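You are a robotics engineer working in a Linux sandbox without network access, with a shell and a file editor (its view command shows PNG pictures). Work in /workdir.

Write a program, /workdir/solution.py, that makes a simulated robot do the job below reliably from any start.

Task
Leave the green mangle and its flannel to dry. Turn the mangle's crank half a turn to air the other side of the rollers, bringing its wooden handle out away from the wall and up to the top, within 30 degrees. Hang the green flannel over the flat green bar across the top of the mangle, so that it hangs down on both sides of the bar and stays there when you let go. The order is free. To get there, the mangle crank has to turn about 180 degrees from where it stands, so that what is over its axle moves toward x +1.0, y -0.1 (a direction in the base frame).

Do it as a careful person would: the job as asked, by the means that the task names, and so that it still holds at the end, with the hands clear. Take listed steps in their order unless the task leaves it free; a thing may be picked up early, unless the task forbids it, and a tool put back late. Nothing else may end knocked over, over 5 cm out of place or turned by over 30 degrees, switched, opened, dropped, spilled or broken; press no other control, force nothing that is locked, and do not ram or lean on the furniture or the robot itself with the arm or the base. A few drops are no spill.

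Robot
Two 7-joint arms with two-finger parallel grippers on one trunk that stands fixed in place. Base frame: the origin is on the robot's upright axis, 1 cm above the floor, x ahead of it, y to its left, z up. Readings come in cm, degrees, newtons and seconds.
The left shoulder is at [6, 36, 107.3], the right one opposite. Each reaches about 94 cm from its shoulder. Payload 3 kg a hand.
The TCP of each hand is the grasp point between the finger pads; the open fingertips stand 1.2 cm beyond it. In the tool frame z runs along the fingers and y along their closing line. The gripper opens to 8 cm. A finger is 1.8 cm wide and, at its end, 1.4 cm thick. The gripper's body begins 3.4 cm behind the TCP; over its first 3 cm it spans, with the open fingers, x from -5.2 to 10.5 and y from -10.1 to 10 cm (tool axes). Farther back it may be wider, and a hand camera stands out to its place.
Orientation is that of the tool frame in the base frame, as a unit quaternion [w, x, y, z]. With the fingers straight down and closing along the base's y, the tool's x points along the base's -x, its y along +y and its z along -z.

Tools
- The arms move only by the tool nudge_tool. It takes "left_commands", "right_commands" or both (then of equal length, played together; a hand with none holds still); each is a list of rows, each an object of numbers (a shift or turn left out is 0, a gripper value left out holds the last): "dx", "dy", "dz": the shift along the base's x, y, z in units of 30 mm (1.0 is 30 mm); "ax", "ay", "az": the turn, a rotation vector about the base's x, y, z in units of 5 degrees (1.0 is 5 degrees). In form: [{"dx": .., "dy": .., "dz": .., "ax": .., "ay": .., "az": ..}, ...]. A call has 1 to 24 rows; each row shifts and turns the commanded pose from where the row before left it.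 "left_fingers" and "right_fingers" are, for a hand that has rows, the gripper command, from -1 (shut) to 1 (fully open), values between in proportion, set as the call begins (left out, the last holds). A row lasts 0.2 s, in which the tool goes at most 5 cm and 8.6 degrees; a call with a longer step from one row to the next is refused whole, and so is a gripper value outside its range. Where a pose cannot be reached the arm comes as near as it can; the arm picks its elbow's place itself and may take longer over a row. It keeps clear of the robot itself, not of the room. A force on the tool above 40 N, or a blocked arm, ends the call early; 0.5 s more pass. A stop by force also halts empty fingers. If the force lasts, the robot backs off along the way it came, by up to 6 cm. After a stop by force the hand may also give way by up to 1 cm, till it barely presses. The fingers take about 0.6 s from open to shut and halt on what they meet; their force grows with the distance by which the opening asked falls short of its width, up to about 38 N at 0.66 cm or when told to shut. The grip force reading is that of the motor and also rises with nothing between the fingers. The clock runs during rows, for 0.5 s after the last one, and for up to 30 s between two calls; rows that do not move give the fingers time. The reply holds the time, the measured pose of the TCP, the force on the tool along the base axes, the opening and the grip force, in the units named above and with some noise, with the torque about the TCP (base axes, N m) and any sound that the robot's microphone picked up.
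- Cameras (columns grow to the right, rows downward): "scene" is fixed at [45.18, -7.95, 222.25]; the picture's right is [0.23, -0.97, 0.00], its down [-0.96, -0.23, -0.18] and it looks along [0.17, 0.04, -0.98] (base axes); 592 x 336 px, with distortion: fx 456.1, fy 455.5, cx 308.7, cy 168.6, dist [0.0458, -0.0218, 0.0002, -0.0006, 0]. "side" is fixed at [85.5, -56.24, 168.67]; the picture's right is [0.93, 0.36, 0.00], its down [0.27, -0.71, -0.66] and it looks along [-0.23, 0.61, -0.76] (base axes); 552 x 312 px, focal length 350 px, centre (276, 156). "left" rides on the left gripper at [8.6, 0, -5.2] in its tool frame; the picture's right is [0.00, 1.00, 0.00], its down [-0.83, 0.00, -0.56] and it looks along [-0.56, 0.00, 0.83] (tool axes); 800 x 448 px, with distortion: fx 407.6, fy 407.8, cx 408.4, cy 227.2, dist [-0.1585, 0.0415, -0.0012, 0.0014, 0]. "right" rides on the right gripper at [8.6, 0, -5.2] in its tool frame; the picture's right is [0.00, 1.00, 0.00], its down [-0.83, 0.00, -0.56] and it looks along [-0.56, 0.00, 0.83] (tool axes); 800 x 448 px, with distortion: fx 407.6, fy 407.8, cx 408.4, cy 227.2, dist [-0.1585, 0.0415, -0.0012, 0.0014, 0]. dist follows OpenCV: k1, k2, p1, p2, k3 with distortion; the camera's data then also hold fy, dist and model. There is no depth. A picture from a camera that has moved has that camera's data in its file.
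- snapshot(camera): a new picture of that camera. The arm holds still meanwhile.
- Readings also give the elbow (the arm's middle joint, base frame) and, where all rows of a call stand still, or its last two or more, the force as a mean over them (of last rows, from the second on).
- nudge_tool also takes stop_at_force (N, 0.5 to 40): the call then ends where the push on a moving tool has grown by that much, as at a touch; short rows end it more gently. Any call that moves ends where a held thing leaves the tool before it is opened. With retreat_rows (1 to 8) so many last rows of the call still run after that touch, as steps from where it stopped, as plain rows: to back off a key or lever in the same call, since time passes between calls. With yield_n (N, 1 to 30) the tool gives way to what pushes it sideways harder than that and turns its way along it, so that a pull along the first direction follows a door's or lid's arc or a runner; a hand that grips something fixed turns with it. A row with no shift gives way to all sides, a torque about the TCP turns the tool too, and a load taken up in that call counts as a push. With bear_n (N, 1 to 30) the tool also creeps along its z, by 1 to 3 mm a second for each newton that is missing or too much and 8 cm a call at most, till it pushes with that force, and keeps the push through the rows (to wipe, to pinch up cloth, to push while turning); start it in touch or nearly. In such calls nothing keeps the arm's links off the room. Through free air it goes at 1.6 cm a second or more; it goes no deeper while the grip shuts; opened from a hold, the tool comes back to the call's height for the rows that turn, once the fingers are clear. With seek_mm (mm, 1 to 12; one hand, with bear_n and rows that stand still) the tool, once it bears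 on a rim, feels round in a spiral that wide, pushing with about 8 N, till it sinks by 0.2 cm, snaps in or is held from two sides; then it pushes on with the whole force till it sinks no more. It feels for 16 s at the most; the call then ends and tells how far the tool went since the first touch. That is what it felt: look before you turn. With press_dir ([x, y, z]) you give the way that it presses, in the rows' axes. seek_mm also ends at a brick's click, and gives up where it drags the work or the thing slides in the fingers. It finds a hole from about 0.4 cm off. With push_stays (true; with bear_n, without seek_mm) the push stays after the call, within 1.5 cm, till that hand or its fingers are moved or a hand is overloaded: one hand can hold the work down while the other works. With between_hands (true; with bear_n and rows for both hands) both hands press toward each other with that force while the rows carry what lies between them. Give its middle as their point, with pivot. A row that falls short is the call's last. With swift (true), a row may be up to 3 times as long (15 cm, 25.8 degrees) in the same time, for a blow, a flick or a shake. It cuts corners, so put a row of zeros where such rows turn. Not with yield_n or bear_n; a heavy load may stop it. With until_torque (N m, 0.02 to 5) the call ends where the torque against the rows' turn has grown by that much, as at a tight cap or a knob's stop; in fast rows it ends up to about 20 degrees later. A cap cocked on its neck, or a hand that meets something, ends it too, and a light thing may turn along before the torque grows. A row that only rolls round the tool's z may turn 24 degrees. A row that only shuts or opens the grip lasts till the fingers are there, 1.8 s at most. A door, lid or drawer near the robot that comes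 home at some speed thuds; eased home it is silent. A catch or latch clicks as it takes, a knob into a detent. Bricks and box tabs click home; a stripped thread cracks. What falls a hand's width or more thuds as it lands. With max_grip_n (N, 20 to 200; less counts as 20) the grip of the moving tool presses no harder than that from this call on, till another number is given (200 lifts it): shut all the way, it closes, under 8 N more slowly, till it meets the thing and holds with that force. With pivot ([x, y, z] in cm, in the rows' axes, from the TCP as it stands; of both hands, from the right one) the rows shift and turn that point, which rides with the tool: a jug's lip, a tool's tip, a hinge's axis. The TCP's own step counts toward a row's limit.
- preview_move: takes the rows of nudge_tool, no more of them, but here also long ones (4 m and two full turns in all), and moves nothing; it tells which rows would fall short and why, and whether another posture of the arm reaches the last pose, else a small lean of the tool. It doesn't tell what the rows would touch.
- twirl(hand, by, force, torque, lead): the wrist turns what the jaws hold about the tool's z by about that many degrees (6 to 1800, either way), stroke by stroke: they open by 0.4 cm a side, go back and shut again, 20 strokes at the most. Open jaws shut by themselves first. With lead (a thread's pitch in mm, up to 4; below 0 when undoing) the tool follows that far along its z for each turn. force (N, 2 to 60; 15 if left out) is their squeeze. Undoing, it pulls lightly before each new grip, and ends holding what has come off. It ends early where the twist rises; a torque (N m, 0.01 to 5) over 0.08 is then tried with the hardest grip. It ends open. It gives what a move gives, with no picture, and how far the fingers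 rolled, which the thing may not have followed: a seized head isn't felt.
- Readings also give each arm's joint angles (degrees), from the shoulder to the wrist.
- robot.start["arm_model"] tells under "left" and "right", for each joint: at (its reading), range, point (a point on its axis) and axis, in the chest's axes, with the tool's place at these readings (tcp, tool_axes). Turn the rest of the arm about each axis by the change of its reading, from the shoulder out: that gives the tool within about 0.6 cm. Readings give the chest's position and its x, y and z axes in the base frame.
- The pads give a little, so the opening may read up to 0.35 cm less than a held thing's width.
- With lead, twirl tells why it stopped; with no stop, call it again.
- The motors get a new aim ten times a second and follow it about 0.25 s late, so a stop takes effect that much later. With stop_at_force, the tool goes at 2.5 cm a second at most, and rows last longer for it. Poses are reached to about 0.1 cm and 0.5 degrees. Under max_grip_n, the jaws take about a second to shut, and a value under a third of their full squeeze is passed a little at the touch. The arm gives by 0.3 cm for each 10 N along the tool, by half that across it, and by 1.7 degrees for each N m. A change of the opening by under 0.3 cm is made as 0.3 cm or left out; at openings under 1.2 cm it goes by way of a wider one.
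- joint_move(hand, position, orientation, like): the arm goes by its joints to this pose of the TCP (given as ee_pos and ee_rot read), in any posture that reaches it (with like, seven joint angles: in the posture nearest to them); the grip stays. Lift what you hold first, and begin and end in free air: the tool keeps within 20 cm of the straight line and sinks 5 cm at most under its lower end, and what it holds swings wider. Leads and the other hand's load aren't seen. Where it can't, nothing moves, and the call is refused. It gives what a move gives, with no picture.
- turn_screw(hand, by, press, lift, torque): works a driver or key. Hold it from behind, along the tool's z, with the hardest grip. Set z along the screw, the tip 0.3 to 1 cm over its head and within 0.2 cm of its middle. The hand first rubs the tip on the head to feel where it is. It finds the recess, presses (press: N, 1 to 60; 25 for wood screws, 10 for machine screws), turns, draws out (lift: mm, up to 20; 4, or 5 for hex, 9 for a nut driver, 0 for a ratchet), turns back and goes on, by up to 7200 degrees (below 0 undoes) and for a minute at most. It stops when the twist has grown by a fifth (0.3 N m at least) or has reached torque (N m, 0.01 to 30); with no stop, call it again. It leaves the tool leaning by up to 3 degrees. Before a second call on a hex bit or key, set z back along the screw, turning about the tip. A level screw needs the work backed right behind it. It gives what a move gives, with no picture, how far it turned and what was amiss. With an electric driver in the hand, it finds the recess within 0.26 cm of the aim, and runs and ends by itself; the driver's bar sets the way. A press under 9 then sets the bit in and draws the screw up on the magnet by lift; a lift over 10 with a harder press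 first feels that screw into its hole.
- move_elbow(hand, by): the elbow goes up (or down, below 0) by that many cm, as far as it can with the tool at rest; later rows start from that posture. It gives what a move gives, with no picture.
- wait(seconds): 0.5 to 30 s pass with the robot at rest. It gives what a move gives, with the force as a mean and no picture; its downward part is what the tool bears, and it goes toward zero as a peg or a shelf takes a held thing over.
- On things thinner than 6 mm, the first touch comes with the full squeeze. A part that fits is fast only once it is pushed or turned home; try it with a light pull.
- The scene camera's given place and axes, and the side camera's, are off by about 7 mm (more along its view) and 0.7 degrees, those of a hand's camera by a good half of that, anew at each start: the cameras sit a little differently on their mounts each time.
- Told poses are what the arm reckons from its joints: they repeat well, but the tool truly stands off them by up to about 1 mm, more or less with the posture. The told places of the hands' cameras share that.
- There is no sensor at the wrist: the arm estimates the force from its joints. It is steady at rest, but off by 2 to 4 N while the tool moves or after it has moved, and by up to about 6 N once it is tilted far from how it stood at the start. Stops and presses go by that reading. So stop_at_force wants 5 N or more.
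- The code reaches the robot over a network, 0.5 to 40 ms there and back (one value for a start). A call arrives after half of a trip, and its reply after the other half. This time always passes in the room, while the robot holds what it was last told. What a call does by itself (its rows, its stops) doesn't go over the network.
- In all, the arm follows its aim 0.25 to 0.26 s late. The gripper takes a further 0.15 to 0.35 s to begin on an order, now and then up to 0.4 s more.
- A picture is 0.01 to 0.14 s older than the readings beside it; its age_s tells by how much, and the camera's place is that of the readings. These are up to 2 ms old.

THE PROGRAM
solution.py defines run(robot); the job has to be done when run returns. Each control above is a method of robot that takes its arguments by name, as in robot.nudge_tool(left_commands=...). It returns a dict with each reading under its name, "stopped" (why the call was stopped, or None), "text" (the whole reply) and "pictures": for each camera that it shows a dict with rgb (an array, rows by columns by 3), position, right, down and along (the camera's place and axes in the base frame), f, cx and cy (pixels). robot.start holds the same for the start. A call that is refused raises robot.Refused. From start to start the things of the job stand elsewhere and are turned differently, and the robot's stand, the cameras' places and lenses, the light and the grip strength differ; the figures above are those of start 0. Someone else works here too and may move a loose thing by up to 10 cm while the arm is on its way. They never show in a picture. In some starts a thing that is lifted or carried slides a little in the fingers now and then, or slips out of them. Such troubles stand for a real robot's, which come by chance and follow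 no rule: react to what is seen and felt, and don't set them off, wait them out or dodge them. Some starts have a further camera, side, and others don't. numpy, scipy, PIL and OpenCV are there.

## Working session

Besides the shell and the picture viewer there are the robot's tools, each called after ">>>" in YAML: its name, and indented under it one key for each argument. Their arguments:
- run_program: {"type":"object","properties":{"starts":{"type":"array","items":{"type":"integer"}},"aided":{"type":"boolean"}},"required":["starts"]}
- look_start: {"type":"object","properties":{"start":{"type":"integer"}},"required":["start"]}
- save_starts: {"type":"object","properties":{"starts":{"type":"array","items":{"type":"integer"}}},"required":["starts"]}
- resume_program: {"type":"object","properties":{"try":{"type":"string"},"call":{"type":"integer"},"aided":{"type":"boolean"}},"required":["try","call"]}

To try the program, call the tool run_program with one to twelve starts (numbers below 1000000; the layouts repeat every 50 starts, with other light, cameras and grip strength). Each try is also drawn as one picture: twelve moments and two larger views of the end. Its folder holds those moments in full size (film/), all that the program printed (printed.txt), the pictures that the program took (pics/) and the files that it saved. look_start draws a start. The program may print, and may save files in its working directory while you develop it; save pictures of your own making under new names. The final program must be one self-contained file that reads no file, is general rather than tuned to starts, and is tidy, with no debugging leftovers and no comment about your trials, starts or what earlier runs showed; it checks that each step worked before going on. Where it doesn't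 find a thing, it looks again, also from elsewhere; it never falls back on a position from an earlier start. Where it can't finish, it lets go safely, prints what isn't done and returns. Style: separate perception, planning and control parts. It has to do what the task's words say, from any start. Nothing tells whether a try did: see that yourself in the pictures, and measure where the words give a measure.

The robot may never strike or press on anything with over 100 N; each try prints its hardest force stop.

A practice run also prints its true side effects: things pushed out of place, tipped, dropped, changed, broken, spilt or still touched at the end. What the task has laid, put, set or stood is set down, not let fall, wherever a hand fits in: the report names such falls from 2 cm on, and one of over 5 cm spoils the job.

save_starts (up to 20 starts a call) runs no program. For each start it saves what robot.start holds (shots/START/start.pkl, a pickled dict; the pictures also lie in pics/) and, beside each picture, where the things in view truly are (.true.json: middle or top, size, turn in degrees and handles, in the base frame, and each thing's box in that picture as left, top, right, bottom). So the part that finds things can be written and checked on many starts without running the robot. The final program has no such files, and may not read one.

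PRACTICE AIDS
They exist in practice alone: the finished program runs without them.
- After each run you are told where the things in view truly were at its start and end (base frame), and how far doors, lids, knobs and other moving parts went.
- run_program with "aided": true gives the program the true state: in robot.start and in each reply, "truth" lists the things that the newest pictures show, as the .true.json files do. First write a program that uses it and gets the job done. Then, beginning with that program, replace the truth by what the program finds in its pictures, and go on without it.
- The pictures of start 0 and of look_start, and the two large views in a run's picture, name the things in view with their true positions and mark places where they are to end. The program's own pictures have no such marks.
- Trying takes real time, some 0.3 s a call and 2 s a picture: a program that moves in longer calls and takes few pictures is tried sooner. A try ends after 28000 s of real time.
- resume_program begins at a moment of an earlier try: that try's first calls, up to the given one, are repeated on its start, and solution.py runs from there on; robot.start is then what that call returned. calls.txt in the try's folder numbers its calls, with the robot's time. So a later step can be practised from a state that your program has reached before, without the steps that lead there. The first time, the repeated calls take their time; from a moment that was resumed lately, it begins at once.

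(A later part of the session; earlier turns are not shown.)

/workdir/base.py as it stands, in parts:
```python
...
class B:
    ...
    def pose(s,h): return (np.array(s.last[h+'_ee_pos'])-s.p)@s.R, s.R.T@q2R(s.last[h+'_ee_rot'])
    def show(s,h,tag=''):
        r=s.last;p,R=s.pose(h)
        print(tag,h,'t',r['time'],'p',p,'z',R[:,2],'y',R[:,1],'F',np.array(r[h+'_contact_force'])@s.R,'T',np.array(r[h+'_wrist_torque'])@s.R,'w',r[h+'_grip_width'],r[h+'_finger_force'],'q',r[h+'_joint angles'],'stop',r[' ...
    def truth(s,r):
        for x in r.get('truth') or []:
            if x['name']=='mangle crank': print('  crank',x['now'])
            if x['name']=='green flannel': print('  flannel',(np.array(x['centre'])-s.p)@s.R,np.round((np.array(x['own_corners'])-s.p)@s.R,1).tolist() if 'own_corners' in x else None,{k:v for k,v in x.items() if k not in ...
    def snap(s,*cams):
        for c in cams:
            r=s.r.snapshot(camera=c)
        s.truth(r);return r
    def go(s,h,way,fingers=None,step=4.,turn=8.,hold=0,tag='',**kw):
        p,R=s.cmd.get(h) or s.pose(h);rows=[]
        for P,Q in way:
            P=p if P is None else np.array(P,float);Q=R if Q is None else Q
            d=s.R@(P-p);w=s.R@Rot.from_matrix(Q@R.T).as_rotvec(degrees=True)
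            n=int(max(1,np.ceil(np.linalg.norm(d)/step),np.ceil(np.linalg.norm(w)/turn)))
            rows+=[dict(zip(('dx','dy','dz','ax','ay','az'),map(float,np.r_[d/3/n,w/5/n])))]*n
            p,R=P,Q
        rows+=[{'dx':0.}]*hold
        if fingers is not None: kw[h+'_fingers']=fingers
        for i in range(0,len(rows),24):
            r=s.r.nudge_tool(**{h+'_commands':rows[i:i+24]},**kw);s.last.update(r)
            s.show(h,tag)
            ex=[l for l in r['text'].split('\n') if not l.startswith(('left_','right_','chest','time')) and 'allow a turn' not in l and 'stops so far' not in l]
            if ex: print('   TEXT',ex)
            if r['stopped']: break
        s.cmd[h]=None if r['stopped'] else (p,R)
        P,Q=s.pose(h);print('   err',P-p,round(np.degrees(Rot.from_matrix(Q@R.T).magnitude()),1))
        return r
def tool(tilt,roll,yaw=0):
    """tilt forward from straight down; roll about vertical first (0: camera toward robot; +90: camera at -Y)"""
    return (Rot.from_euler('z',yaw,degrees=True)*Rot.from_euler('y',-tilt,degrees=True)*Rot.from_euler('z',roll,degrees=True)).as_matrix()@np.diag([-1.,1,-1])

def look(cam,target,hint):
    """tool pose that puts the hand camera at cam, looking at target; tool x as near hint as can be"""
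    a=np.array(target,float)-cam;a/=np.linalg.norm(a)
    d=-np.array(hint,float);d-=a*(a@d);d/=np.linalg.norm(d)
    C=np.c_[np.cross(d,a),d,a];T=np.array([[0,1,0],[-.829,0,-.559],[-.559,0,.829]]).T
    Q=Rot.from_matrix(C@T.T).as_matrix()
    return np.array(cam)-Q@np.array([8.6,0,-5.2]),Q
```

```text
  crank 179.3
  flannel [-0.25  0.62 13.4 ] [[3.6, -7.4, 10.2], [-4.3, -6.6, 8.2], [-4.7, 8.1, 8.6], [3.6, 7.3, 10.0]] {'top_z': 106.8, 'lies_open': 0.48}
 left t 58.1 p [-10.05  -0.03  32.07] z [ 0.64 -0.   -0.77] y [0.77 0.   0.64] F [-2.07  1.67 -1.  ] T [-0.36 -0.25 -0.13] w 2.0 0.0 q [-23.1, 1.0, 45.5, 108.8, -29.4, 37.4, -45.0] stop None []
   err [-0.05 -0.03  0.07] 0.3
  crank 179.3
  flannel [ 0.06  0.7  13.4 ] [[6.0, -7.4, 10.4], [-4.0, -6.6, 8.2], [-4.5, 8.1, 8.5], [4.8, 7.3, 10.0]] {'top_z': 106.8, 'lies_open': 0.51}

start 6: the program ran to its end; ended at 62 s after 42 calls; force stops 0; side effects: none; picture: runs/005_start6/film.png
truly, at the start (base frame, cm): mangle crank middle [72.2, 15.0, 88.9], turned to 0.0 degrees (shut 0.0, open 360.0); green flannel middle [56.4, 16.4, 92.4], its own corners [[47.7, 8.5, 88.7], [67.0, 8.9, 92.9], [66.8, 23.9, 92.9], [46.4, 23.3, 90.2]], 100% lying open; mangle top roller middle [72.1, 17.2, 96.2], turned to 0.0 degrees (shut 0.0, open 360.0); cotton pads crate middle [69.9, 67.2, 123.0], turned -86.0 degrees
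truly, at the end (base frame, cm): mangle crank middle [72.2, 15.0, 90.7], turned to 179.5 degrees (shut 0.0, open 360.0); green flannel middle [72.2, 17.9, 103.1], its own corners [[78.4, 10.0, 100.1], [68.5, 10.4, 97.9], [67.0, 25.1, 98.4], [76.6, 24.8, 99.6]], 51% lying open; mangle top roller middle [72.1, 17.2, 96.2], turned to 179.5 degrees (shut 0.0, open 360.0)
truly, parts that move: mangle crank turns from 0 (shut) to 360 (open) degrees: 0 at the start, 0 to 179.5 on the way, 179.5 at the end; mangle top roller turns from 0 (shut) to 360 (open) degrees: 0 at the start, 0 to 179.5 on the way, 179.5 at the end; spin dryer lid turns from 0 (shut) to 100 (open) degrees: -0 at the start, -0 to -0 on the way, -0 at the end; spin dryer switch turns from 0 (shut) to 20 (open) degrees: -0 at the start, -0 to -0 on the way, -0 at the end
ne []
   err [ 0.04 -0.01 -0.06] 0.3
  crank 179.5
  flannel [-16.02   0.12   2.7 ] [[-25.6, -6.9, -1.1], [-5.9, -7.8, 3.1], [-5.3, 7.1, 3.1], [-26.5, 6.8, 1.4]] {'top_z': 93.3, 'lies_open': 1.0}
 left t 52.3 p [-15.99  -0.05  22.09] z [ 0.94 -0.   -0.34] y [0.34 0.   0.94] F [-0.91 -0.14 -1.9 ] T [ 0.07 -0.51  0.07] w 0.28 43.6 q [16.8, -16.1, 6.3, 141.5, -116.5, 27.0, 40.7] stop None []
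   err [ 0.01 -0.05  0.09] 0.2
  crank 179.5
  flannel [-13.91   0.28  12.8 ] [[-20.0, -2.1, 18.4], [-11.9, -6.1, 3.1], [-12.3, 7.0, 3.1], [-18.4, 6.0, 20.3]] {'top_z': 112.3, 'lies_open': 0.36}
 left t 53.9 p [-8.02 -0.05 26.06] z [ 0.7  -0.   -0.71] y [ 0.71 -0.    0.7 ] F [-0.4  -1.58 -1.7 ] T [ 0.17 -0.44  0.07] w 0.28 44.2 q [20.0, -6.6, -1.8, 127.2, -44.0, 22.5, -32.5] stop None []
   err [-0.02 -0.05  0.06] 0.2
  crank 179.5
  flannel [-7.1   0.25 16.3 ] [[-13.0, -1.4, 23.6], [-6.1, -6.3, 5.8], [-7.2, 5.8, 5.5], [-10.7, 6.3, 25.6]] {'top_z': 116.8, 'lies_open': 0.27}
 left t 55.6 p [ 1.08 -0.08 24.53] z [ 0.64  0.   -0.77] y [ 0.77 -0.    0.64] F [ 0.13  0.39 -1.6 ] T [-0.02 -0.29 -0.14] w 0.28 44.2 q [18.5, 8.7, -2.5, 110.2, -29.2, 25.8, -47.9] stop None []
   err [ 0.08 -0.08  0.03] 0.2
  crank 179.5
  flannel [-1.86  0.62 16.2 ] [[0.9, -7.8, 24.9], [-4.3, -6.4, 6.0], [-4.2, 8.3, 6.5], [0.3, 6.8, 26.1]] {'top_z': 115.9, 'lies_open': 0.33}
 left t 57.7 p [ 5.55 -0.02 20.53] z [ 0.57 -0.   -0.82] y [ 0.82 -0.    0.57] F [-0.93 -0.44 -0.8 ] T [ 0.06 -0.31 -0.25] w 0.28 43.8 q [15.7, 18.7, -0.5, 100.4, -21.6, 29.2, -55.3] stop None []
   err [ 0.05 -0.02  0.03] 0.2
  crank 179.5
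  flannel [ 0.14  0.59 15.5 ] [[5.6, -7.8, 21.0], [-4.2, -6.6, 8.1], [-4.7, 8.0, 8.5], [5.7, 6.7, 22.4]] {'top_z': 112.2, 'lies_open': 0.53}
 left t 58.9 p [ 5.55 -0.03 20.55] z [ 0.57 -0.   -0.82] y [ 0.82 -0.    0.57] F [-1.14 -0.63 -0.7 ] T [ 0.08 -0.22 -0.19] w 1.98 0.1 q [15.6, 18.7, -0.5, 100.3, -21.6, 29.3, -55.3] stop None []
   err [ 0.05 -0.03  0.05] 0.2
  crank 179.5
  flannel [-0.36  0.62 13.4 ] [[2.7, -7.6, 10.5], [-4.0, -6.6, 8.1], [-4.9, 8.1, 8.6], [2.4, 7.2, 10.2]] {'top_z': 106.7, 'lies_open': 0.48}
 left t 61.9 p [-10.01  -0.03  32.02] z [ 0.64  0.   -0.77] y [ 0.77 -0.    0.64] F [ 0.87 -0.56 -0.3 ] T [ 0.08 -0.1  -0.24] w 1.98 0.0 q [19.8, -11.9, 1.3, 123.3, -27.9, 34.6, -46.9] stop None []
   err [-0.01 -0.03  0.02] 0.1
  crank 179.5
  flannel [ 0.14  0.69 13.3 ] [[5.8, -7.6, 10.3], [-4.0, -6.6, 8.1], [-4.6, 8.2, 8.6], [5.0, 7.3, 9.8]] {'top_z': 106.7, 'lies_open': 0.51}

start 7: the program ran to its end; ended at 63 s after 42 calls; force stops 0; side effects: none; picture: runs/005_start7/film.png
truly, at the start (base frame, cm): mangle crank middle [72.1, 5.3, 87.4], turned to 0.0 degrees (shut 0.0, open 360.0); green flannel middle [56.6, 8.5, 90.9], its own corners [[47.0, 1.7, 87.2], [66.2, -0.2, 91.4], [67.8, 14.8, 91.4], [47.4, 16.5, 88.7]], 100% lying open; mangle top roller middle [72.2, 7.5, 94.7], turned to 0.0 degrees (shut 0.0, open 360.0)
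truly, at the end (base frame, cm): mangle crank middle [72.1, 5.3, 89.2], turned to 179.3 degrees (shut 0.0, open 360.0); green flannel middle [71.5, 8.1, 101.2], its own corners [[77.9, -0.4, 101.8], [68.0, 1.0, 93.7], [68.5, 15.8, 94.1], [78.5, 14.4, 101.3]], 54% lying open; mangle top roller middle [72.2, 7.5, 94.7], turned to 179.3 degrees (shut 0.0, open 360.0)
truly, parts that move: mangle crank turns from 0 (shut) to 360 (open) degrees: 0 at the start, 0 to 179.3 on the way, 179.3 at the end; mangle top roller turns from 0 (shut) to 360 (open) degrees: 0 at the start, 0 to 179.3 on the way, 179.3 at the end; spin dryer lid turns from 0 (shut) to 100 (open) degrees: -0 at the start, -0 to -0 on the way, -0 at the end; spin dryer switch turns from 0 (shut) to 20 (open) degrees: -0 at the start, -0 to -0 on the way, -0 at the end
stop None []
   err [ 0.    0.07 -0.02] 0.3
  crank 179.3
  flannel [-15.83   0.05   2.8 ] [[-25.5, -7.1, -0.8], [-5.6, -7.9, 3.1], [-5.0, 7.0, 3.1], [-26.3, 6.7, 1.5]] {'top_z': 92.1, 'lies_open': 1.0}
 left t 53.1 p [-16.07  -0.04  21.96] z [ 0.94  0.   -0.34] y [ 0.34 -0.    0.94] F [ 2.22 -2.18 -2.6 ] T [-0.09 -0.38  0.05] w 0.29 25.9 q [-1.5, -10.2, 31.5, 135.7, -117.3, 26.0, 44.8] stop None []
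   err [-0.07 -0.04 -0.04] 0.3
  crank 179.3
  flannel [-13.84   0.46  12.9 ] [[-19.8, -1.8, 18.2], [-10.4, -7.1, 3.1], [-11.3, 7.7, 3.1], [-17.8, 6.5, 22.9]] {'top_z': 111.2, 'lies_open': 0.41}
 left t 54.7 p [-8.02 -0.01 25.95] z [ 0.71  0.   -0.7 ] y [ 0.7  -0.    0.71] F [ 1.08 -1.54 -3.7 ] T [-0.08 -0.46 -0.04] w 0.29 26.3 q [-1.8, 0.1, 27.3, 121.5, -46.7, 22.0, -29.4] stop None []
   err [-0.02 -0.01 -0.05] 0.3
  crank 179.3
  flannel [-6.93  0.33 16.2 ] [[-13.1, -1.9, 23.7], [-5.4, -6.0, 5.6], [-7.0, 6.1, 5.6], [-10.6, 6.1, 25.7]] {'top_z': 115.0, 'lies_open': 0.3}
 left t 56.2 p [ 0.95  0.02 24.43] z [ 0.64 -0.   -0.77] y [0.77 0.   0.64] F [ 0.92 -2.25 -1.  ] T [ 0.02 -0.07 -0.06] w 0.29 25.7 q [-1.0, 16.9, 27.0, 102.6, -42.6, 29.8, -39.3] stop None []
   err [-0.05  0.02 -0.07] 0.3
  crank 179.3
  flannel [-1.84  0.7  16.  ] [[1.3, -7.9, 24.5], [-4.1, -6.3, 5.7], [-3.8, 8.4, 6.3], [0.4, 6.6, 26.1]] {'top_z': 114.4, 'lies_open': 0.33}
 left t 59.0 p [ 5.49  0.08 20.56] z [ 0.57 -0.   -0.82] y [0.82 0.   0.57] F [ 2.66 -1.06 -2.3 ] T [-0.05 -0.07 -0.02] w 0.29 25.7 q [-1.5, 28.5, 29.2, 90.8, -42.1, 35.9, -43.7] stop None []
   err [-0.01  0.08  0.06] 0.1
  crank 179.3
  flannel [-0.13  0.49 15.4 ] [[6.0, -7.9, 20.4], [-4.2, -6.8, 7.9], [-4.8, 8.1, 8.1], [6.0, 6.5, 22.4]] {'top_z': 110.7, 'lies_open': 0.55}
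 left t 60.1 p [ 5.47  0.06 20.58] z [ 0.57 -0.   -0.82] y [0.82 0.   0.57] F [ 2.57 -1.26 -2.  ] T [-0.03 -0.05 -0.03] w 1.99 0.1 q [-1.5, 28.5, 29.2, 90.9, -42.1, 35.9, -43.7] stop None []
   err [-0.03  0.06  0.08] 0.1
  crank 179.3
  flannel [-0.83  0.56 12.9 ] [[5.8, -7.6, 13.3], [-4.0, -6.7, 5.4], [-4.5, 8.1, 5.8], [5.6, 7.2, 12.8]] {'top_z': 105.3, 'lies_open': 0.54}
 left t 63.0 p [-10.02   0.04  32.02] z [ 0.64 -0.   -0.76] y [ 0.76 -0.    0.64] F [ 1.93 -0.5  -4.  ] T [-0.01 -0.29 -0.04] w 1.99 0.1 q [-5.0, -6.8, 32.1, 119.1, -23.9, 31.7, -48.4] stop None []
   err [-0.02  0.04  0.02] 0.1
  crank 179.3
  flannel [-0.73  0.56 12.9 ] [[6.1, -7.6, 13.5], [-3.8, -6.7, 5.4], [-4.1, 8.1, 5.8], [5.9, 7.2, 13.0]] {'top_z': 105.3, 'lies_open': 0.54}

start 16: the program ran to its end; ended at 60 s after 42 calls; force stops 1, the hardest at 105 N; side effects: none; picture: runs/005_start16/film.png
truly, at the start (base frame, cm): mangle crank middle [70.2, 22.2, 88.7], turned to 0.0 degrees (shut 0.0, open 360.0); green flannel middle [54.3, 23.0, 92.2], its own corners [[45.9, 14.7, 88.5], [65.2, 15.9, 92.7], [64.4, 30.9, 92.7], [44.0, 29.4, 89.9]], 100% lying open; mangle top roller middle [70.0, 24.4, 96.0], turned to 0.0 degrees (shut 0.0, open 360.0); kitchen roll middle [92.1, 24.4, 157.1], turned -88.0 degrees; toilet roll middle [92.5, 8.3, 150.5], turned -78.0 degrees
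truly, at the end (base frame, cm): mangle crank middle [70.2, 22.2, 90.4], turned to 179.0 degrees (shut 0.0, open 360.0); green flannel middle [54.3, 23.0, 92.2], its own corners [[45.9, 14.7, 88.5], [65.2, 15.9, 92.7], [64.4, 30.9, 92.7], [44.0, 29.4, 89.9]], 100% lying open; mangle top roller middle [70.0, 24.4, 96.0], turned to 179.0 degrees (shut 0.0, open 360.0)
truly, parts that move: mangle crank turns from 0 (shut) to 360 (open) degrees: 0 at the start, 0 to 179 on the way, 179 at the end; mangle top roller turns from 0 (shut) to 360 (open) degrees: 0 at the start, 0 to 179 on the way, 179 at the end; spin dryer lid turns from 0 (shut) to 100 (open) degrees: -0 at the start, -0 to -0 on the way, -0 at the end; spin dryer switch turns from 0 (shut) to 20 (open) degrees: -0 at the start, -0 to -0 on the way, -0 at the end
 [65.8, -36.8, -34.1, 126.2, -48.7, 60.8, -36.8] stop None []
   err [-0.02 -0.11 16.75] 32.8
  crank 179.0
  flannel [-15.76   0.23   2.6 ] [[-25.0, -7.2, -1.1], [-5.7, -8.0, 3.1], [-4.9, 7.0, 3.1], [-25.3, 7.7, 0.3]] {'top_z': 93.2, 'lies_open': 1.0}
 left t 49.3 p [-8.01 -0.05 42.87] z [ 0.21 -0.   -0.98] y [ 0.98 -0.    0.21] F [-1.15  1.53 -0.3 ] T [-0.25 -0.12  0.2 ] w 0.0 22.5 q [78.8, -3.8, -62.1, 86.2, -7.8, 84.5, -67.8] stop None []
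   err [-0.01 -0.05 16.87] 33.1
  crank 179.0
  flannel [-15.76   0.23   2.6 ] [[-25.0, -7.2, -1.1], [-5.7, -8.0, 3.1], [-4.9, 7.0, 3.1], [-25.3, 7.7, 0.3]] {'top_z': 93.2, 'lies_open': 1.0}
 left t 51.1 p [ 0.44 -0.17 41.51] z [ 0.13  0.   -0.99] y [ 0.99 -0.    0.13] F [-6.29  1.36 -1.6 ] T [-0.16 -0.78  0.17] w 0.0 21.8 q [48.1, 29.5, -60.8, 56.8, 25.7, 98.5, -85.5] stop stopped in row 5 (left hand): the force on the tool passed its limit at 105 N (the readings are from after the stop); the commanded pose is now the measured one []
   TEXT ['stopped in row 5 (left hand): the force on the tool passed its limit at 105 N (the readings are from after the stop); the commanded pose is now the measured one']
   err [-0.56 -0.17 17.01] 32.5
  crank 179.0
  flannel [-15.76   0.23   2.6 ] [[-25.0, -7.2, -1.1], [-5.7, -8.0, 3.1], [-4.9, 7.0, 3.1], [-25.3, 7.7, 0.3]] {'top_z': 93.2, 'lies_open': 1.0}
 left t 56.1 p [ 5.47  0.07 20.36] z [ 0.57  0.   -0.82] y [0.82 0.   0.57] F [-0.04 -0.4  -0.4 ] T [-0.06 -0.04  0.38] w 0.0 0.1 q [67.1, 24.7, -61.7, 109.8, 24.0, 25.6, -88.3] stop None []
   err [-0.03  0.07 -0.14] 0.3
  crank 179.0
  flannel [-15.76   0.23   2.6 ] [[-25.0, -7.2, -1.1], [-5.7, -8.0, 3.1], [-4.9, 7.0, 3.1], [-25.3, 7.7, 0.3]] {'top_z': 93.2, 'lies_open': 1.0}
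 left t 57.1 p [ 5.47  0.06 20.36] z [ 0.57  0.   -0.82] y [0.82 0.   0.57] F [-0.03 -0.3  -0.5 ] T [-0.07 -0.04  0.37] w 2.0 0.2 q [67.1, 24.7, -61.7, 109.7, 24.0, 25.6, -88.3] stop None []
   err [-0.03  0.06 -0.14] 0.3
  crank 179.0
  flannel [-15.76   0.23   2.6 ] [[-25.0, -7.2, -1.1], [-5.7, -8.0, 3.1], [-4.9, 7.0, 3.1], [-25.3, 7.7, 0.3]] {'top_z': 93.2, 'lies_open': 1.0}
 left t 59.9 p [-10.02   0.07  31.81] z [ 0.64 -0.   -0.77] y [0.77 0.   0.64] F [-0.06  0.41 -1.3 ] T [-0.15  0.06  0.02] w 2.0 0.0 q [135.6, 33.5, -126.6, 131.2, 26.6, 32.7, -88.3] stop None []
   err [-0.02  0.07 -0.19] 0.3
  crank 179.0
  flannel [-15.76   0.23   2.6 ] [[-25.0, -7.2, -1.1], [-5.7, -8.0, 3.1], [-4.9, 7.0, 3.1], [-25.3, 7.7, 0.3]] {'top_z': 93.2, 'lies_open': 1.0}

start 28: the program ran to its end; ended at 62 s after 42 calls; force stops 0; side effects: none; picture: runs/005_start28/film.png
truly, at the start (base frame, cm): mangle crank middle [74.1, -2.5, 87.3], turned to 0.0 degrees (shut 0.0, open 360.0); green flannel middle [58.8, 1.7, 90.8], its own corners [[48.8, -4.5, 87.1], [67.9, -7.5, 91.2], [70.3, 7.3, 91.2], [50.1, 10.3, 88.5]], 100% lying open; cotton pads pack middle [72.2, 45.7, 122.8], turned -95.0 degrees
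truly, at the end (base frame, cm): mangle crank middle [74.1, -2.5, 89.0], turned to 179.5 degrees (shut 0.0, open 360.0); green flannel middle [73.6, 0.6, 101.4], its own corners [[78.7, -8.0, 99.5], [69.0, -6.3, 95.4], [70.4, 8.5, 95.6], [79.6, 6.7, 99.1]], 50% lying open; mangle top roller middle [74.3, -0.3, 94.5], turned to 179.5 degrees (shut 0.0, open 360.0)
truly, parts that move: mangle crank turns from 0 (shut) to 360 (open) degrees: 0 at the start, 0 to 179.5 on the way, 179.5 at the end; spin dryer lid turns from 0 (shut) to 100 (open) degrees: -0 at the start, -0 to -0 on the way, -0 at the end; mangle top roller turns from 0 (shut) to 360 (open) degrees: 0 at the start, 0 to 179.5 on the way, 179.5 at the end; spin dryer switch turns from 0 (shut) to 20 (open) degrees: -0 at the start, -0 to -0 on the way, -0 at the end
141.1, 89.0, 70.3] stop None []
   err [0.02 0.02 0.06] 0.2
  crank 179.5
  flannel [-15.92   0.2    2.8 ] [[-25.5, -6.8, -0.9], [-5.7, -7.9, 3.1], [-5.0, 7.2, 3.1], [-26.3, 6.9, 1.5]] {'top_z': 91.7, 'lies_open': 1.0}
 left t 52.5 p [-16.     0.01  22.16] z [ 0.94  0.   -0.34] y [ 0.34 -0.    0.94] F [ 1.38 -0.65  3.1 ] T [0.07 0.2  0.31] w 0.28 44.8 q [4.1, 0.1, 31.7, 126.6, -115.0, 30.8, 39.3] stop None []
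   err [-0.    0.01  0.16] 0.1
  crank 179.5
  flannel [-14.04   0.41  12.9 ] [[-20.0, -2.1, 18.5], [-12.2, -6.0, 3.1], [-12.1, 7.2, 3.1], [-18.0, 6.4, 20.7]] {'top_z': 110.7, 'lies_open': 0.36}
 left t 54.1 p [-8.05  0.07 26.04] z [ 0.71 -0.   -0.71] y [ 0.71 -0.    0.71] F [ 1.08 -0.68  2.1 ] T [0.11 0.19 0.21] w 0.27 45.8 q [-0.3, 10.7, 33.0, 109.6, -52.6, 28.1, -26.4] stop None []
   err [-0.05  0.07  0.04] 0.1
  crank 179.5
  flannel [-7.09  0.4  16.3 ] [[-13.0, -2.2, 23.6], [-6.5, -5.9, 5.7], [-7.1, 5.9, 5.5], [-10.7, 6.4, 25.5]] {'top_z': 115.0, 'lies_open': 0.29}
 left t 55.7 p [ 0.98  0.02 24.63] z [ 0.64 -0.   -0.77] y [ 0.77 -0.    0.64] F [0.19 0.12 2.5 ] T [0.04 0.21 0.  ] w 0.27 44.7 q [3.0, 28.4, 32.2, 87.6, -49.1, 37.7, -37.7] stop None []
   err [-0.02  0.02  0.13] 0.1
  crank 179.5
  flannel [-1.9   0.79 16.2 ] [[0.9, -7.7, 24.7], [-4.0, -6.3, 6.0], [-3.9, 8.4, 6.4], [0.3, 6.9, 26.2]] {'top_z': 114.3, 'lies_open': 0.33}
 left t 57.6 p [ 5.47  0.09 20.63] z [ 0.58 -0.   -0.82] y [ 0.82 -0.    0.58] F [-0.32  0.16  0.6 ] T [ 0.07 -0.02  0.17] w 0.27 45.1 q [6.0, 40.2, 31.5, 73.7, -46.6, 43.6, -44.4] stop None []
   err [-0.03  0.09  0.13] 0.2
  crank 179.5
  flannel [-0.09  0.79 15.5 ] [[5.9, -7.7, 20.8], [-4.2, -6.4, 8.0], [-4.8, 8.3, 8.4], [6.0, 6.8, 22.5]] {'top_z': 110.6, 'lies_open': 0.54}
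 left t 58.8 p [ 5.46  0.09 20.63] z [ 0.58 -0.   -0.82] y [ 0.82 -0.    0.58] F [-0.24 -0.53  1.1 ] T [0.13 0.06 0.22] w 1.97 0.0 q [6.0, 40.2, 31.5, 73.7, -46.6, 43.6, -44.3] stop None []
   err [-0.04  0.09  0.13] 0.3
  crank 179.5
  flannel [-1.01  0.89 13.3 ] [[2.7, -7.1, 11.0], [-4.6, -6.6, 7.3], [-4.7, 8.2, 7.5], [3.3, 7.5, 10.8]] {'top_z': 105.4, 'lies_open': 0.43}
 left t 61.7 p [-10.04   0.14  32.12] z [ 0.64  0.   -0.77] y [ 0.77 -0.    0.64] F [ 0.31 -0.97  2.3 ] T [0.09 0.26 0.18] w 1.97 0.0 q [-5.3, 5.0, 39.6, 106.9, -34.5, 37.2, -41.3] stop None []
   err [-0.04  0.14  0.12] 0.2
  crank 179.5
  flannel [-0.8   0.81 13.3 ] [[5.2, -7.2, 11.4], [-4.6, -6.6, 7.3], [-4.9, 8.3, 7.5], [4.5, 7.6, 11.0]] {'top_z': 105.3, 'lies_open': 0.5}

start 29: the program ran to its end; ended at 60 s after 42 calls; force stops 0; side effects: none; picture: runs/005_start29/film.png
truly, at the start (base frame, cm): mangle crank middle [80.8, 4.2, 88.8], turned to 0.0 degrees (shut 0.0, open 360.0); green flannel middle [65.5, 8.5, 92.4], its own corners [[55.5, 2.3, 88.6], [74.6, -0.8, 92.8], [77.1, 14.0, 92.8], [56.9, 17.1, 90.1]], 100% lying open; cotton pads pack middle [79.2, 52.5, 124.4], turned -96.0 degrees
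truly, at the end (base frame, cm): mangle crank middle [80.8, 4.2, 90.6], turned to 179.0 degrees (shut 0.0, open 360.0); green flannel middle [81.3, 7.1, 103.1], its own corners [[86.0, -1.7, 100.1], [76.3, 0.5, 97.9], [77.5, 15.2, 98.4], [86.9, 13.1, 99.6]], 50% lying open; mangle top roller middle [81.1, 6.5, 96.1], turned to 179.0 degrees (shut 0.0, open 360.0)
truly, parts that move: mangle crank turns from 0 (shut) to 360 (open) degrees: 0 at the start, -0.1 to 179 on the way, 179 at the end; spin dryer lid turns from 0 (shut) to 100 (open) degrees: -0 at the start, -0 to -0 on the way, -0 at the end; mangle top roller turns from 0 (shut) to 360 (open) degrees: 0 at the start, -0.1 to 179 on the way, 179 at the end; spin dryer switch turns from 0 (shut) to 20 (open) degrees: -0 at the start, -0 to -0 on the way, -0 at the end
, 80.1, 72.7] stop None []
   err [ 0.07 -0.01  0.11] 0.2
  crank 179.0
  flannel [-16.03   0.08   2.8 ] [[-25.7, -6.9, -0.9], [-5.8, -8.0, 3.1], [-5.2, 7.1, 3.1], [-26.5, 6.8, 1.5]] {'top_z': 93.3, 'lies_open': 1.0}
 left t 51.0 p [-15.92   0.    22.09] z [ 0.94 -0.   -0.34] y [ 0.34 -0.    0.94] F [-0.8   2.42 -1.6 ] T [-0.13 -0.22 -0.16] w 0.31 37.3 q [-3.6, 3.8, 28.2, 119.6, -126.0, 21.0, 42.1] stop None []
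   err [0.08 0.   0.09] 0.3
  crank 179.0
  flannel [-13.54   0.38  13.  ] [[-19.9, -2.0, 18.2], [-12.6, -5.5, 3.1], [-11.1, 6.5, 3.1], [-18.6, 5.7, 20.0]] {'top_z': 112.3, 'lies_open': 0.35}
 left t 52.5 p [-7.93 -0.03 26.13] z [ 0.71 -0.   -0.7 ] y [0.7  0.   0.71] F [ 0.78  0.2  -0.6 ] T [-0.01 -0.1  -0.06] w 0.27 37.0 q [-8.3, 15.4, 33.8, 103.5, -47.1, 25.5, -39.4] stop None []
   err [ 0.07 -0.03  0.13] 0.4
  crank 179.0
  flannel [-7.08  0.25 16.4 ] [[-13.0, -2.2, 23.6], [-6.5, -5.9, 5.9], [-7.3, 5.8, 5.7], [-10.9, 6.0, 25.5]] {'top_z': 116.8, 'lies_open': 0.27}
 left t 54.1 p [ 1.1  -0.08 24.65] z [ 0.65 -0.   -0.76] y [ 0.76 -0.    0.65] F [-0.74  0.31 -2.  ] T [-0.02 -0.15 -0.06] w 0.27 36.9 q [-2.1, 34.8, 33.1, 77.4, -44.4, 38.5, -50.3] stop None []
   err [ 0.1  -0.08  0.15] 0.4
  crank 179.0
  flannel [-1.88  0.58 16.4 ] [[0.6, -7.9, 25.0], [-4.2, -6.3, 6.1], [-3.9, 8.4, 6.7], [0.2, 6.6, 26.4]] {'top_z': 116.1, 'lies_open': 0.34}
 left t 56.1 p [ 5.59 -0.12 20.64] z [ 0.58 -0.   -0.82] y [0.82 0.   0.58] F [-0.84  0.3  -0.2 ] T [ 0.03 -0.26 -0.04] w 0.27 37.0 q [3.7, 48.7, 31.9, 58.0, -42.3, 47.4, -57.4] stop None []
   err [ 0.09 -0.12  0.14] 0.5
  crank 179.0
  flannel [ 0.24  0.53 15.6 ] [[5.6, -7.9, 21.1], [-3.8, -6.6, 8.1], [-4.6, 8.1, 8.6], [5.9, 6.5, 22.8]] {'top_z': 112.5, 'lies_open': 0.53}
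 left t 57.3 p [ 5.61 -0.12 20.63] z [ 0.57 -0.   -0.82] y [0.82 0.   0.57] F [-0.51  0.85 -1.2 ] T [-0.04 -0.27 -0.09] w 1.99 0.1 q [3.7, 49.1, 32.1, 57.3, -41.9, 48.1, -57.9] stop None []
   err [ 0.11 -0.12  0.13] 0.3
  crank 179.0
  flannel [ 0.13  0.62 13.4 ] [[4.5, -7.5, 10.2], [-3.2, -6.5, 8.2], [-4.3, 8.2, 8.7], [4.3, 7.3, 9.8]] {'top_z': 106.6, 'lies_open': 0.47}
 left t 60.3 p [-9.92 -0.08 32.04] z [ 0.65 -0.   -0.76] y [0.76 0.   0.65] F [-1.51  0.02 -0.2 ] T [ 0.1  -0.09 -0.02] w 1.99 0.0 q [-13.9, 10.6, 41.6, 100.3, -31.7, 36.4, -52.2] stop None []
   err [ 0.08 -0.08  0.04] 0.3
  crank 179.0
  flannel [ 0.13  0.62 13.4 ] [[5.8, -7.6, 10.4], [-4.0, -6.5, 8.2], [-4.6, 8.2, 8.7], [5.0, 7.2, 9.9]] {'top_z': 106.6, 'lies_open': 0.5}

start 34: the program ran to its end; ended at 62 s after 42 calls; force stops 0; side effects: none; picture: runs/005_start34/film.png
truly, at the start (base frame, cm): mangle crank middle [78.0, 17.2, 88.8], turned to 0.0 degrees (shut 0.0, open 360.0); green flannel middle [62.2, 17.9, 92.3], its own corners [[53.8, 9.5, 88.6], [73.1, 10.9, 92.8], [72.1, 25.9, 92.8], [51.8, 24.2, 90.1]], 100% lying open; mangle top roller middle [77.7, 19.5, 96.1], turned to 0.0 degrees (shut 0.0, open 360.0)
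truly, at the end (base frame, cm): mangle crank middle [78.0, 17.2, 90.6], turned to 179.6 degrees (shut 0.0, open 360.0); green flannel middle [77.8, 20.3, 103.0], its own corners [[84.5, 12.9, 100.0], [74.4, 12.6, 97.8], [72.3, 27.2, 98.3], [81.8, 27.5, 99.5]], 51% lying open; mangle top roller middle [77.7, 19.5, 96.1], turned to 179.6 degrees (shut 0.0, open 360.0)
truly, parts that move: mangle crank turns from 0 (shut) to 360 (open) degrees: 0 at the start, 0 to 179.6 on the way, 179.6 at the end; mangle top roller turns from 0 (shut) to 360 (open) degrees: 0 at the start, 0 to 179.6 on the way, 179.6 at the end; spin dryer lid turns from 0 (shut) to 100 (open) degrees: -0 at the start, -0 to -0 on the way, -0 at the end; spin dryer switch turns from 0 (shut) to 20 (open) degrees: -0 at the start, -0 to -0 on the way, -0 at the end
] stop None []
   err [ 0.07 -0.02  0.07] 0.3
  crank 179.6
  flannel [-15.99   0.17   2.7 ] [[-25.6, -6.9, -1.0], [-5.8, -7.9, 3.1], [-5.1, 7.0, 3.1], [-26.4, 6.8, 1.4]] {'top_z': 93.2, 'lies_open': 1.0}
 left t 52.8 p [-15.97  -0.02  22.13] z [ 0.94 -0.   -0.34] y [0.34 0.   0.94] F [-1.19 -0.67 -2.6 ] T [-0.1  -0.09 -0.29] w 0.29 39.1 q [-19.6, -9.5, 37.7, 132.2, -116.7, 23.1, 43.3] stop None []
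   err [ 0.03 -0.02  0.13] 0.3
  crank 179.6
  flannel [-14.14   0.45  12.9 ] [[-20.1, -2.2, 18.7], [-12.4, -5.8, 3.1], [-12.3, 7.2, 3.1], [-18.3, 6.2, 20.4]] {'top_z': 112.3, 'lies_open': 0.35}
 left t 54.5 p [-7.95 -0.01 26.09] z [ 0.71 -0.   -0.71] y [0.71 0.   0.71] F [-1.47  0.37 -2.  ] T [-0.15 -0.12 -0.14] w 0.27 38.7 q [-19.4, 1.9, 34.9, 117.8, -44.1, 23.6, -33.0] stop None []
   err [ 0.05 -0.01  0.09] 0.2
  crank 179.6
  flannel [-7.11  0.33 16.4 ] [[-12.9, -1.9, 23.6], [-6.6, -6.1, 5.8], [-7.3, 6.0, 5.7], [-10.6, 6.4, 25.7]] {'top_z': 116.7, 'lies_open': 0.27}
 left t 56.0 p [ 0.97  0.06 24.6 ] z [ 0.65 -0.   -0.76] y [0.76 0.   0.65] F [-0.58 -1.54 -0.2 ] T [ 0.07  0.01 -0.05] w 0.27 39.3 q [-18.7, 20.7, 36.9, 97.4, -46.5, 34.3, -39.2] stop None []
   err [-0.03  0.06  0.1 ] 0.3
  crank 179.6
  flannel [-1.93  0.73 16.2 ] [[0.7, -7.6, 24.7], [-4.2, -6.4, 6.0], [-3.7, 8.4, 6.4], [0.1, 6.9, 26.2]] {'top_z': 115.9, 'lies_open': 0.33}
 left t 58.0 p [ 5.55  0.   20.61] z [ 0.57 -0.   -0.82] y [ 0.82 -0.    0.57] F [-0.37 -0.56 -0.9 ] T [ 0.09 -0.08 -0.14] w 0.27 39.1 q [-14.9, 32.6, 35.4, 84.8, -45.5, 40.7, -44.4] stop None []
   err [0.05 0.   0.11] 0.1
  crank 179.6
  flannel [ 0.18  0.68 15.5 ] [[5.6, -7.7, 20.8], [-4.2, -6.5, 8.0], [-4.7, 8.2, 8.4], [5.9, 6.8, 22.6]] {'top_z': 112.3, 'lies_open': 0.53}
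 left t 59.2 p [ 5.56 -0.01 20.57] z [ 0.57 -0.   -0.82] y [ 0.82 -0.    0.57] F [-0.58 -0.64 -1.3 ] T [ 0.14 -0.04 -0.12] w 1.97 0.0 q [-14.9, 32.7, 35.4, 84.7, -45.5, 40.8, -44.5] stop None []
   err [ 0.06 -0.01  0.07] 0.3
  crank 179.6
  flannel [-0.3   0.84 13.4 ] [[2.7, -7.4, 10.5], [-4.1, -6.5, 8.1], [-4.7, 8.3, 8.6], [2.5, 7.4, 10.2]] {'top_z': 106.6, 'lies_open': 0.47}
 left t 62.0 p [-9.96 -0.02 32.01] z [ 0.64 -0.   -0.77] y [ 0.77 -0.    0.64] F [ 0.77 -0.29 -2.1 ] T [-0.01  0.02 -0.11] w 1.97 0.1 q [-23.2, -4.8, 40.0, 114.8, -22.4, 33.7, -50.9] stop None []
   err [ 0.04 -0.02  0.01] 0.1
  crank 179.6
  flannel [ 0.19  0.78 13.3 ] [[6.0, -7.3, 10.3], [-4.1, -6.5, 8.1], [-4.5, 8.3, 8.6], [5.0, 7.5, 9.8]] {'top_z': 106.6, 'lies_open': 0.51}
```

```bash
cd /workdir; for s in 4 16; do grep -A2 "^ left" runs/005_start$s/printed.txt | head -8 | sed 's/ y \[.*\] w / w /' | cut -c1-260; done; grep -h TURN runs/005_start{16,29,34}/printed.txt | sed 's/ z \[.*\] F / F /' | cut -c1-200; grep -c TEXT runs/005*/printed.txt | tr '\n' ' '; for s in 0 1 2 3 4 5 6 7 16 28 29 34; do grep "^ right" runs/005_start$s/printed.txt | sed -n '1p;$p' | sed 's/.* q //;s/stop.*//' | tr '\n' ' '; echo; done
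```

```text
 left t 46.4 p [-31.94   0.06   2.03] z [1. 0. 0.] w 8.01 0.1 q [-45.8, -98.7, 130.3, 158.2, 52.8, -25.3, -13.2] stop None []
   err [0.06 0.06 0.03] 0.3
  crank 180.2
--
 left t 47.8 p [-25.15  -0.18   2.05] z [1.   0.02 0.  ] w 8.01 0.0 q [-62.6, -98.7, 123.7, 149.1, 47.5, -32.8, -16.3] stop None []
   err [-0.15 -0.18  0.05] 1.0
 left t 49.7 p [-25.15  -0.17   2.05] z [1.   0.02 0.  ] w 0.28 43.3 q [-62.7, -98.6, 123.6, 149.1, 47.4, -32.9, -16.3] stop None []
   err [-0.15 -0.17  0.05] 1.0
 left t 41.4 p [-31.98  -0.07  18.71] z [ 0.84 -0.   -0.55] w 8.0 0.1 q [51.3, -56.8, -18.2, 173.7, -85.8, 47.4, 7.9] stop None []
   TEXT ['left hand out of reach, approached as far as the arm can: row 14 (row 14: joint 4 at its end (1 is at the shoulder); short by 1.4 cm and 3.0 degrees)']
   err [ 0.02 -0.07 16.71] 33.1
--
 left t 42.8 p [-24.97  -0.03  18.71] z [ 0.84  0.   -0.55] w 8.0 0.1 q [50.8, -42.2, -27.4, 163.5, -97.4, 39.8, 12.8] stop None []
   err [ 0.03 -0.03 16.71] 33.3
 left t 44.3 p [-24.97  -0.03  18.7 ] z [ 0.84  0.   -0.55] w 0.0 22.3 q [50.8, -42.2, -27.4, 163.5, -97.4, 39.8, 12.8] stop None []
   err [ 0.03 -0.03 16.7 ] 33.3
TURN right t 10.2 p [ -9.78 -31.54 -10.05] F [10.66  1.   -6.2 ] T [-0.22  0.43 -0.06] w 2.71 29.0 q [17.9, 38.0, 3.0, 112.2, -83.0, 8.8, 4.3] stop None []
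TURN right t 18.0 p [-14.06 -31.51  -0.44] F [  4.67   5.25 -10.3 ] T [-0.34  0.53 -0.23] w 2.78 29.5 q [17.4, 19.9, 5.6, 127.5, -64.7, 10.7, -12.0] stop None []
TURN right t 25.8 p [-10.15 -31.49   9.82] F [-6.18  1.45 -2.4 ] T [-0.36  0.12 -0.22] w 2.72 28.6 q [15.3, 12.1, 10.1, 124.0, -35.0, 19.5, -40.9] stop None []
TURN right t 33.1 p [ -0.23 -31.4   13.95] F [-3.71  4.91  0.2 ] T [-0.54  0.6  -0.45] w 2.78 29.4 q [13.3, 23.1, 11.8, 101.9, -26.2, 30.0, -53.1] stop None []
TURN right t 11.6 p [ -9.81 -31.44  -9.9 ] F [ 8.69  1.45 -0.3 ] T [-0.06  0.49 -0.15] w 2.69 30.5 q [-0.4, 36.8, 6.4, 113.9, -88.8, 9.0, 7.0] stop None []
TURN right t 19.6 p [-14.08 -31.43  -0.42] F [ 3.28  0.4  -6.8 ] T [-0.35  0.6  -0.21] w 2.77 29.4 q [-3.3, 18.8, 11.1, 129.3, -69.1, 10.5, -10.6] stop None []
TURN right t 27.3 p [-10.29 -31.4    9.83] F [-11.1    0.17   1.8 ] T [-0.13  0.67 -0.27] w 2.73 31.3 q [-5.3, 10.4, 15.9, 126.6, -36.4, 18.5, -41.4] stop None []
TURN right t 34.6 p [ -0.21 -31.41  13.99] F [-9.05 -0.99  1.5 ] T [-0.05  0.64 -0.06] w 2.77 30.0 q [-7.7, 21.8, 18.6, 104.8, -29.4, 28.8, -52.6] stop None []
TURN right t 12.1 p [-10.06 -31.38  -9.83] F [-1.18  3.66 -6.9 ] T [ 0.19  0.24 -0.18] w 2.7 27.0 q [10.5, 43.7, 4.2, 104.2, -65.3, 6.6, -20.3] stop None []
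TURN right t 21.1 p [-14.03 -31.4   -0.29] F [-1.49  0.17 -6.2 ] T [ 0.07  0.03 -0.09] w 2.79 27.7 q [10.8, 26.3, 5.6, 119.3, -49.6, 8.5, -33.8] stop None []
TURN right t 29.8 p [-10.07 -31.43   9.88] F [-6.87 -0.2  -2.5 ] T [-0.15 -0.14 -0.35] w 2.72 28.0 q [-11.4, 23.5, 32.0, 111.5, -43.1, 24.4, -45.5] stop None []
TURN right t 37.9 p [ -0.17 -31.43  13.96] F [-9.42  0.4  -0.5 ] T [-0.16  0.17 -0.54] w 2.79 27.9 q [-4.9, 36.6, 29.6, 85.0, -36.2, 37.6, -57.1] stop None []
runs/005_start0/printed.txt:0 runs/005_start1/printed.txt:0 runs/005_start16/printed.txt:2 runs/005_start2/printed.txt:0 runs/005_start28/printed.txt:0 runs/005_start29/printed.txt:0 runs/005_start3/printed.txt:0 runs/005_start34/printed.txt:0 runs/005_start4/printed.txt:5 runs/005_start5/printed.txt:0 runs/005_start6/printed.txt:0 runs/005_start7/printed.txt:0 [1.7, 44.0, 13.5, 121.4, -160.1, 63.3, 75.6]  [-12.6, -6.3, 23.4, 124.6, 37.9, 36.9, -150.1]  
[1.9, 42.7, 18.5, 126.3, -159.4, 67.3, 73.4]  [-7.0, -11.0, 23.0, 128.9, 39.1, 36.8, -149.4]  
[15.5, 40.7, 12.7, 122.7, -157.6, 61.7, 75.7]  [2.9, -7.4, 20.2, 123.2, 35.2, 38.6, -146.4]  
[34.1, 38.3, -11.4, 129.1, -155.1, 60.2, 91.0]  [3.5, -13.9, 11.2, 130.7, 37.2, 38.9, -149.7]  
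[3.9, 49.4, 17.9, 110.6, -163.5, 57.2, 70.6]  [-31.7, 5.0, 51.0, 114.2, 27.6, 36.6, -144.5]  
[17.7, 43.9, 0.2, 113.4, -164.3, 53.3, 83.6]  [-68.9, 38.7, 94.7, 114.3, -28.2, 40.2, -111.3]  
[14.0, 39.3, 10.1, 125.1, -157.9, 62.1, 77.8]  [8.3, -9.2, 10.8, 125.9, 34.5, 38.0, -147.1]  
[33.7, 38.3, -12.4, 134.1, -153.7, 64.3, 93.7]  [29.2, -19.8, -15.4, 138.8, 25.3, 32.9, -141.6]  
[20.4, 41.8, 10.7, 120.7, -153.1, 61.6, 75.0]  [6.0, -6.3, 20.1, 123.3, 33.2, 35.2, -142.1]  
[30.9, 38.6, -17.0, 135.8, -158.1, 64.4, 97.7]  [16.5, -20.4, -11.2, 139.0, 30.0, 36.6, -149.3]  
[-2.2, 41.5, 17.5, 123.9, -157.7, 63.8, 72.9]  [-12.8, -8.5, 23.5, 124.8, 37.0, 37.5, -146.7]  
[7.3, 47.2, 14.9, 109.9, -164.0, 54.3, 72.4]  [-54.9, 15.1, 78.0, 111.6, 9.7, 37.2, -134.2]  
```

View /workdir/runs/005_start16/film.png

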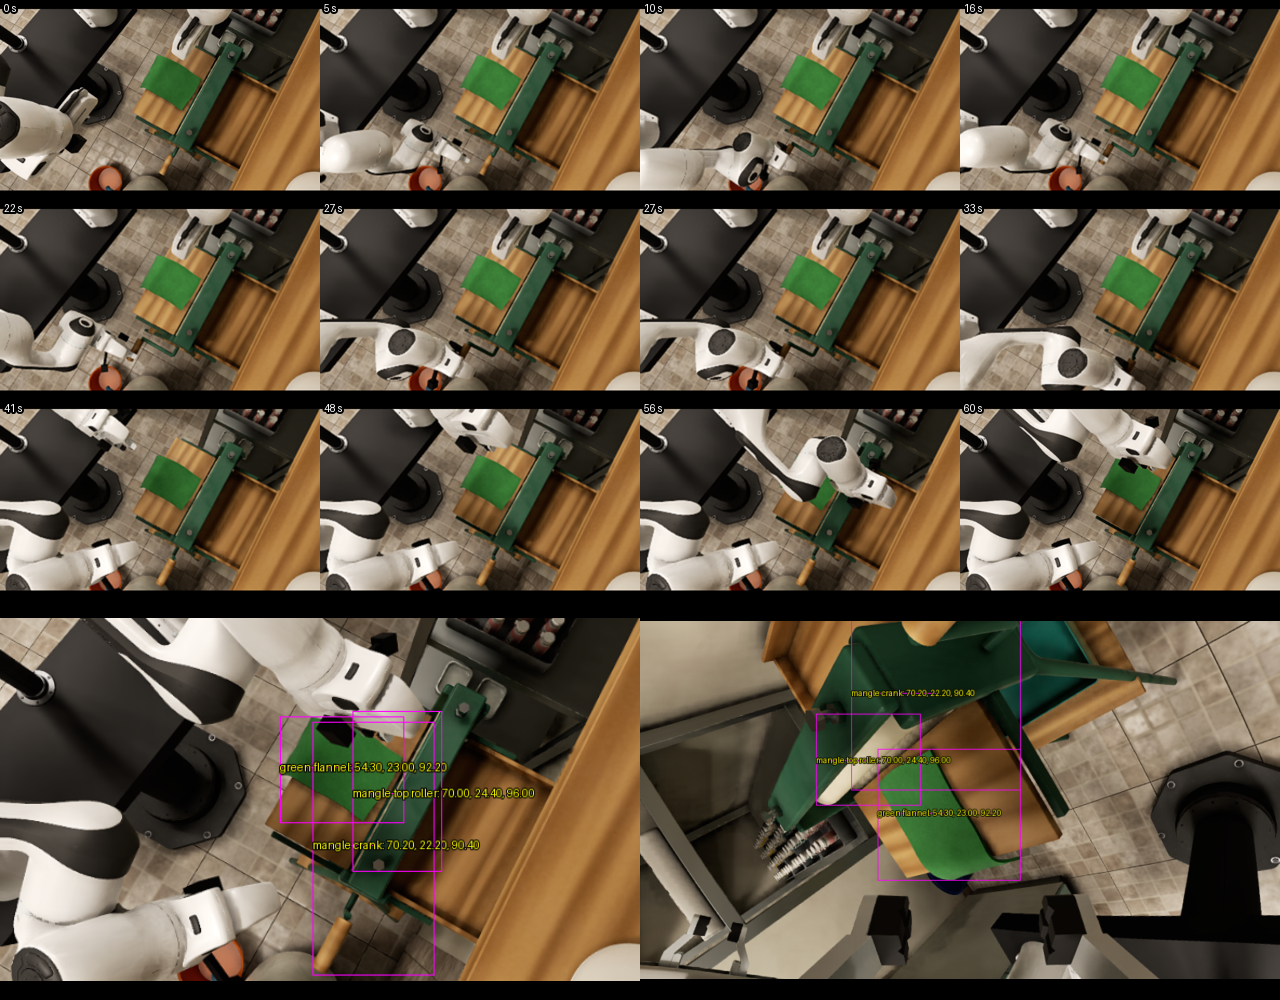

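```bash
cd /workdir; python3 - <<'E'
s=open('base.py').read()
s=s.replace("p,R=s.cmd.get(h) or s.pose(h);rows=[]","p,R=s.pose(h);rows=[]")
s=s.replace("def q2R","import builtins\ndef print(*a):\n    with open('log.txt','a') as f: builtins.print(*a,file=f)\ndef q2R")
s=s.replace("P,Q=s.pose(h);print('   err',P-p,round(np.degrees(Rot.from_matrix(Q@R.T).magnitude()),1))","P,Q=s.pose(h)\n        if np.linalg.norm(P-p)>.4: print('   err',P-p,round(np.degrees(Rot.from_matrix(Q@R.T).magnitude()),1))")
s=s.replace("'z',R[:,2],'y',R[:,1],","").replace("'T',np.array(r[h+'_wrist_torque'])@s.R,","").replace(",'stop',r['stopped'],list(r.get('pictures') or [])","")
s=s.replace("if x['name']=='mangle crank': print('  crank',x['now'])","")
open('base.py','w').write(s)
E
cat base.py - > solution.py <<'E'
def run(robot):
    b=B(robot);b.truth(robot.start)
    b.go('right',[look([-12,-42,28],[-6,0,12],[0,0,-1])])
    Q=tool(0,80)
    b.go('left',[([-20,0,25],Q),([-19.5,0,6],Q)],fingers=0.0)
    b.snap('left','right')
    b.go('left',[([-19.5,0,3],Q)],step=.3,stop_at_force=5)
    b.snap('left','right')
    b.go('left',[],fingers=-1,hold=4,bear_n=4)
    b.snap('left','right')
    b.go('left',[([-17,0,12],Q)],step=1.5)
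    b.snap('left','right')
    b.go('left',[([-14,0,22],Q)],step=1.5)
    b.snap('left','right')
    b.go('left',[([-14,0,22],tool(0,0)),([-14,0,22],tool(0,-100)),([-10,0,23],tool(30,-100))],step=1.5)
    b.snap('left','right')
    b.go('left',[([3,0,22],None)],step=1.5)
    b.snap('left','right')
    b.go('left',[([4.5,0,18],None)],step=1)
    b.snap('left','right')
    b.go('left',[],fingers=-0.4,hold=1)
    b.go('left',[([2,0,26],None),([-8,0,30],None)],step=2)
    b.snap('left','right')
E
```

```text
(no output)
```

>>> run_program:
  starts: [7]
  aided: true

```text
start 7: the program ran to its end; ended at 33 s after 30 calls; force stops 0; side effects: none; picture: runs/006_start7/film.png
truly, at the start (base frame, cm): mangle crank middle [72.1, 5.3, 87.4], turned to 0.0 degrees (shut 0.0, open 360.0); green flannel middle [56.6, 8.5, 90.9], its own corners [[47.0, 1.7, 87.2], [66.2, -0.2, 91.4], [67.8, 14.8, 91.4], [47.4, 16.5, 88.7]], 100% lying open; mangle top roller middle [72.2, 7.5, 94.7], turned to 0.0 degrees (shut 0.0, open 360.0)
truly, at the end (base frame, cm): mangle crank middle [72.1, 5.3, 87.4], turned to 0.0 degrees (shut 0.0, open 360.0); green flannel middle [56.3, 8.3, 90.9], its own corners [[47.1, 2.2, 86.2], [65.0, -1.0, 91.4], [67.9, 13.7, 91.4], [47.4, 16.6, 89.1]], 100% lying open; mangle top roller middle [72.2, 7.5, 94.7], turned to 0.0 degrees (shut 0.0, open 360.0)
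truly, parts that move: mangle crank turns from 0 (shut) to 360 (open) degrees: 0 at the start, 0 to 0 on the way, 0 at the end; mangle top roller turns from 0 (shut) to 360 (open) degrees: 0 at the start, 0 to 0 on the way, 0 at the end; mini lotion bottle flip top turns from 0 (shut) to 150 (open) degrees: -0 at the start, -0 to -0 on the way, -0 at the end
```

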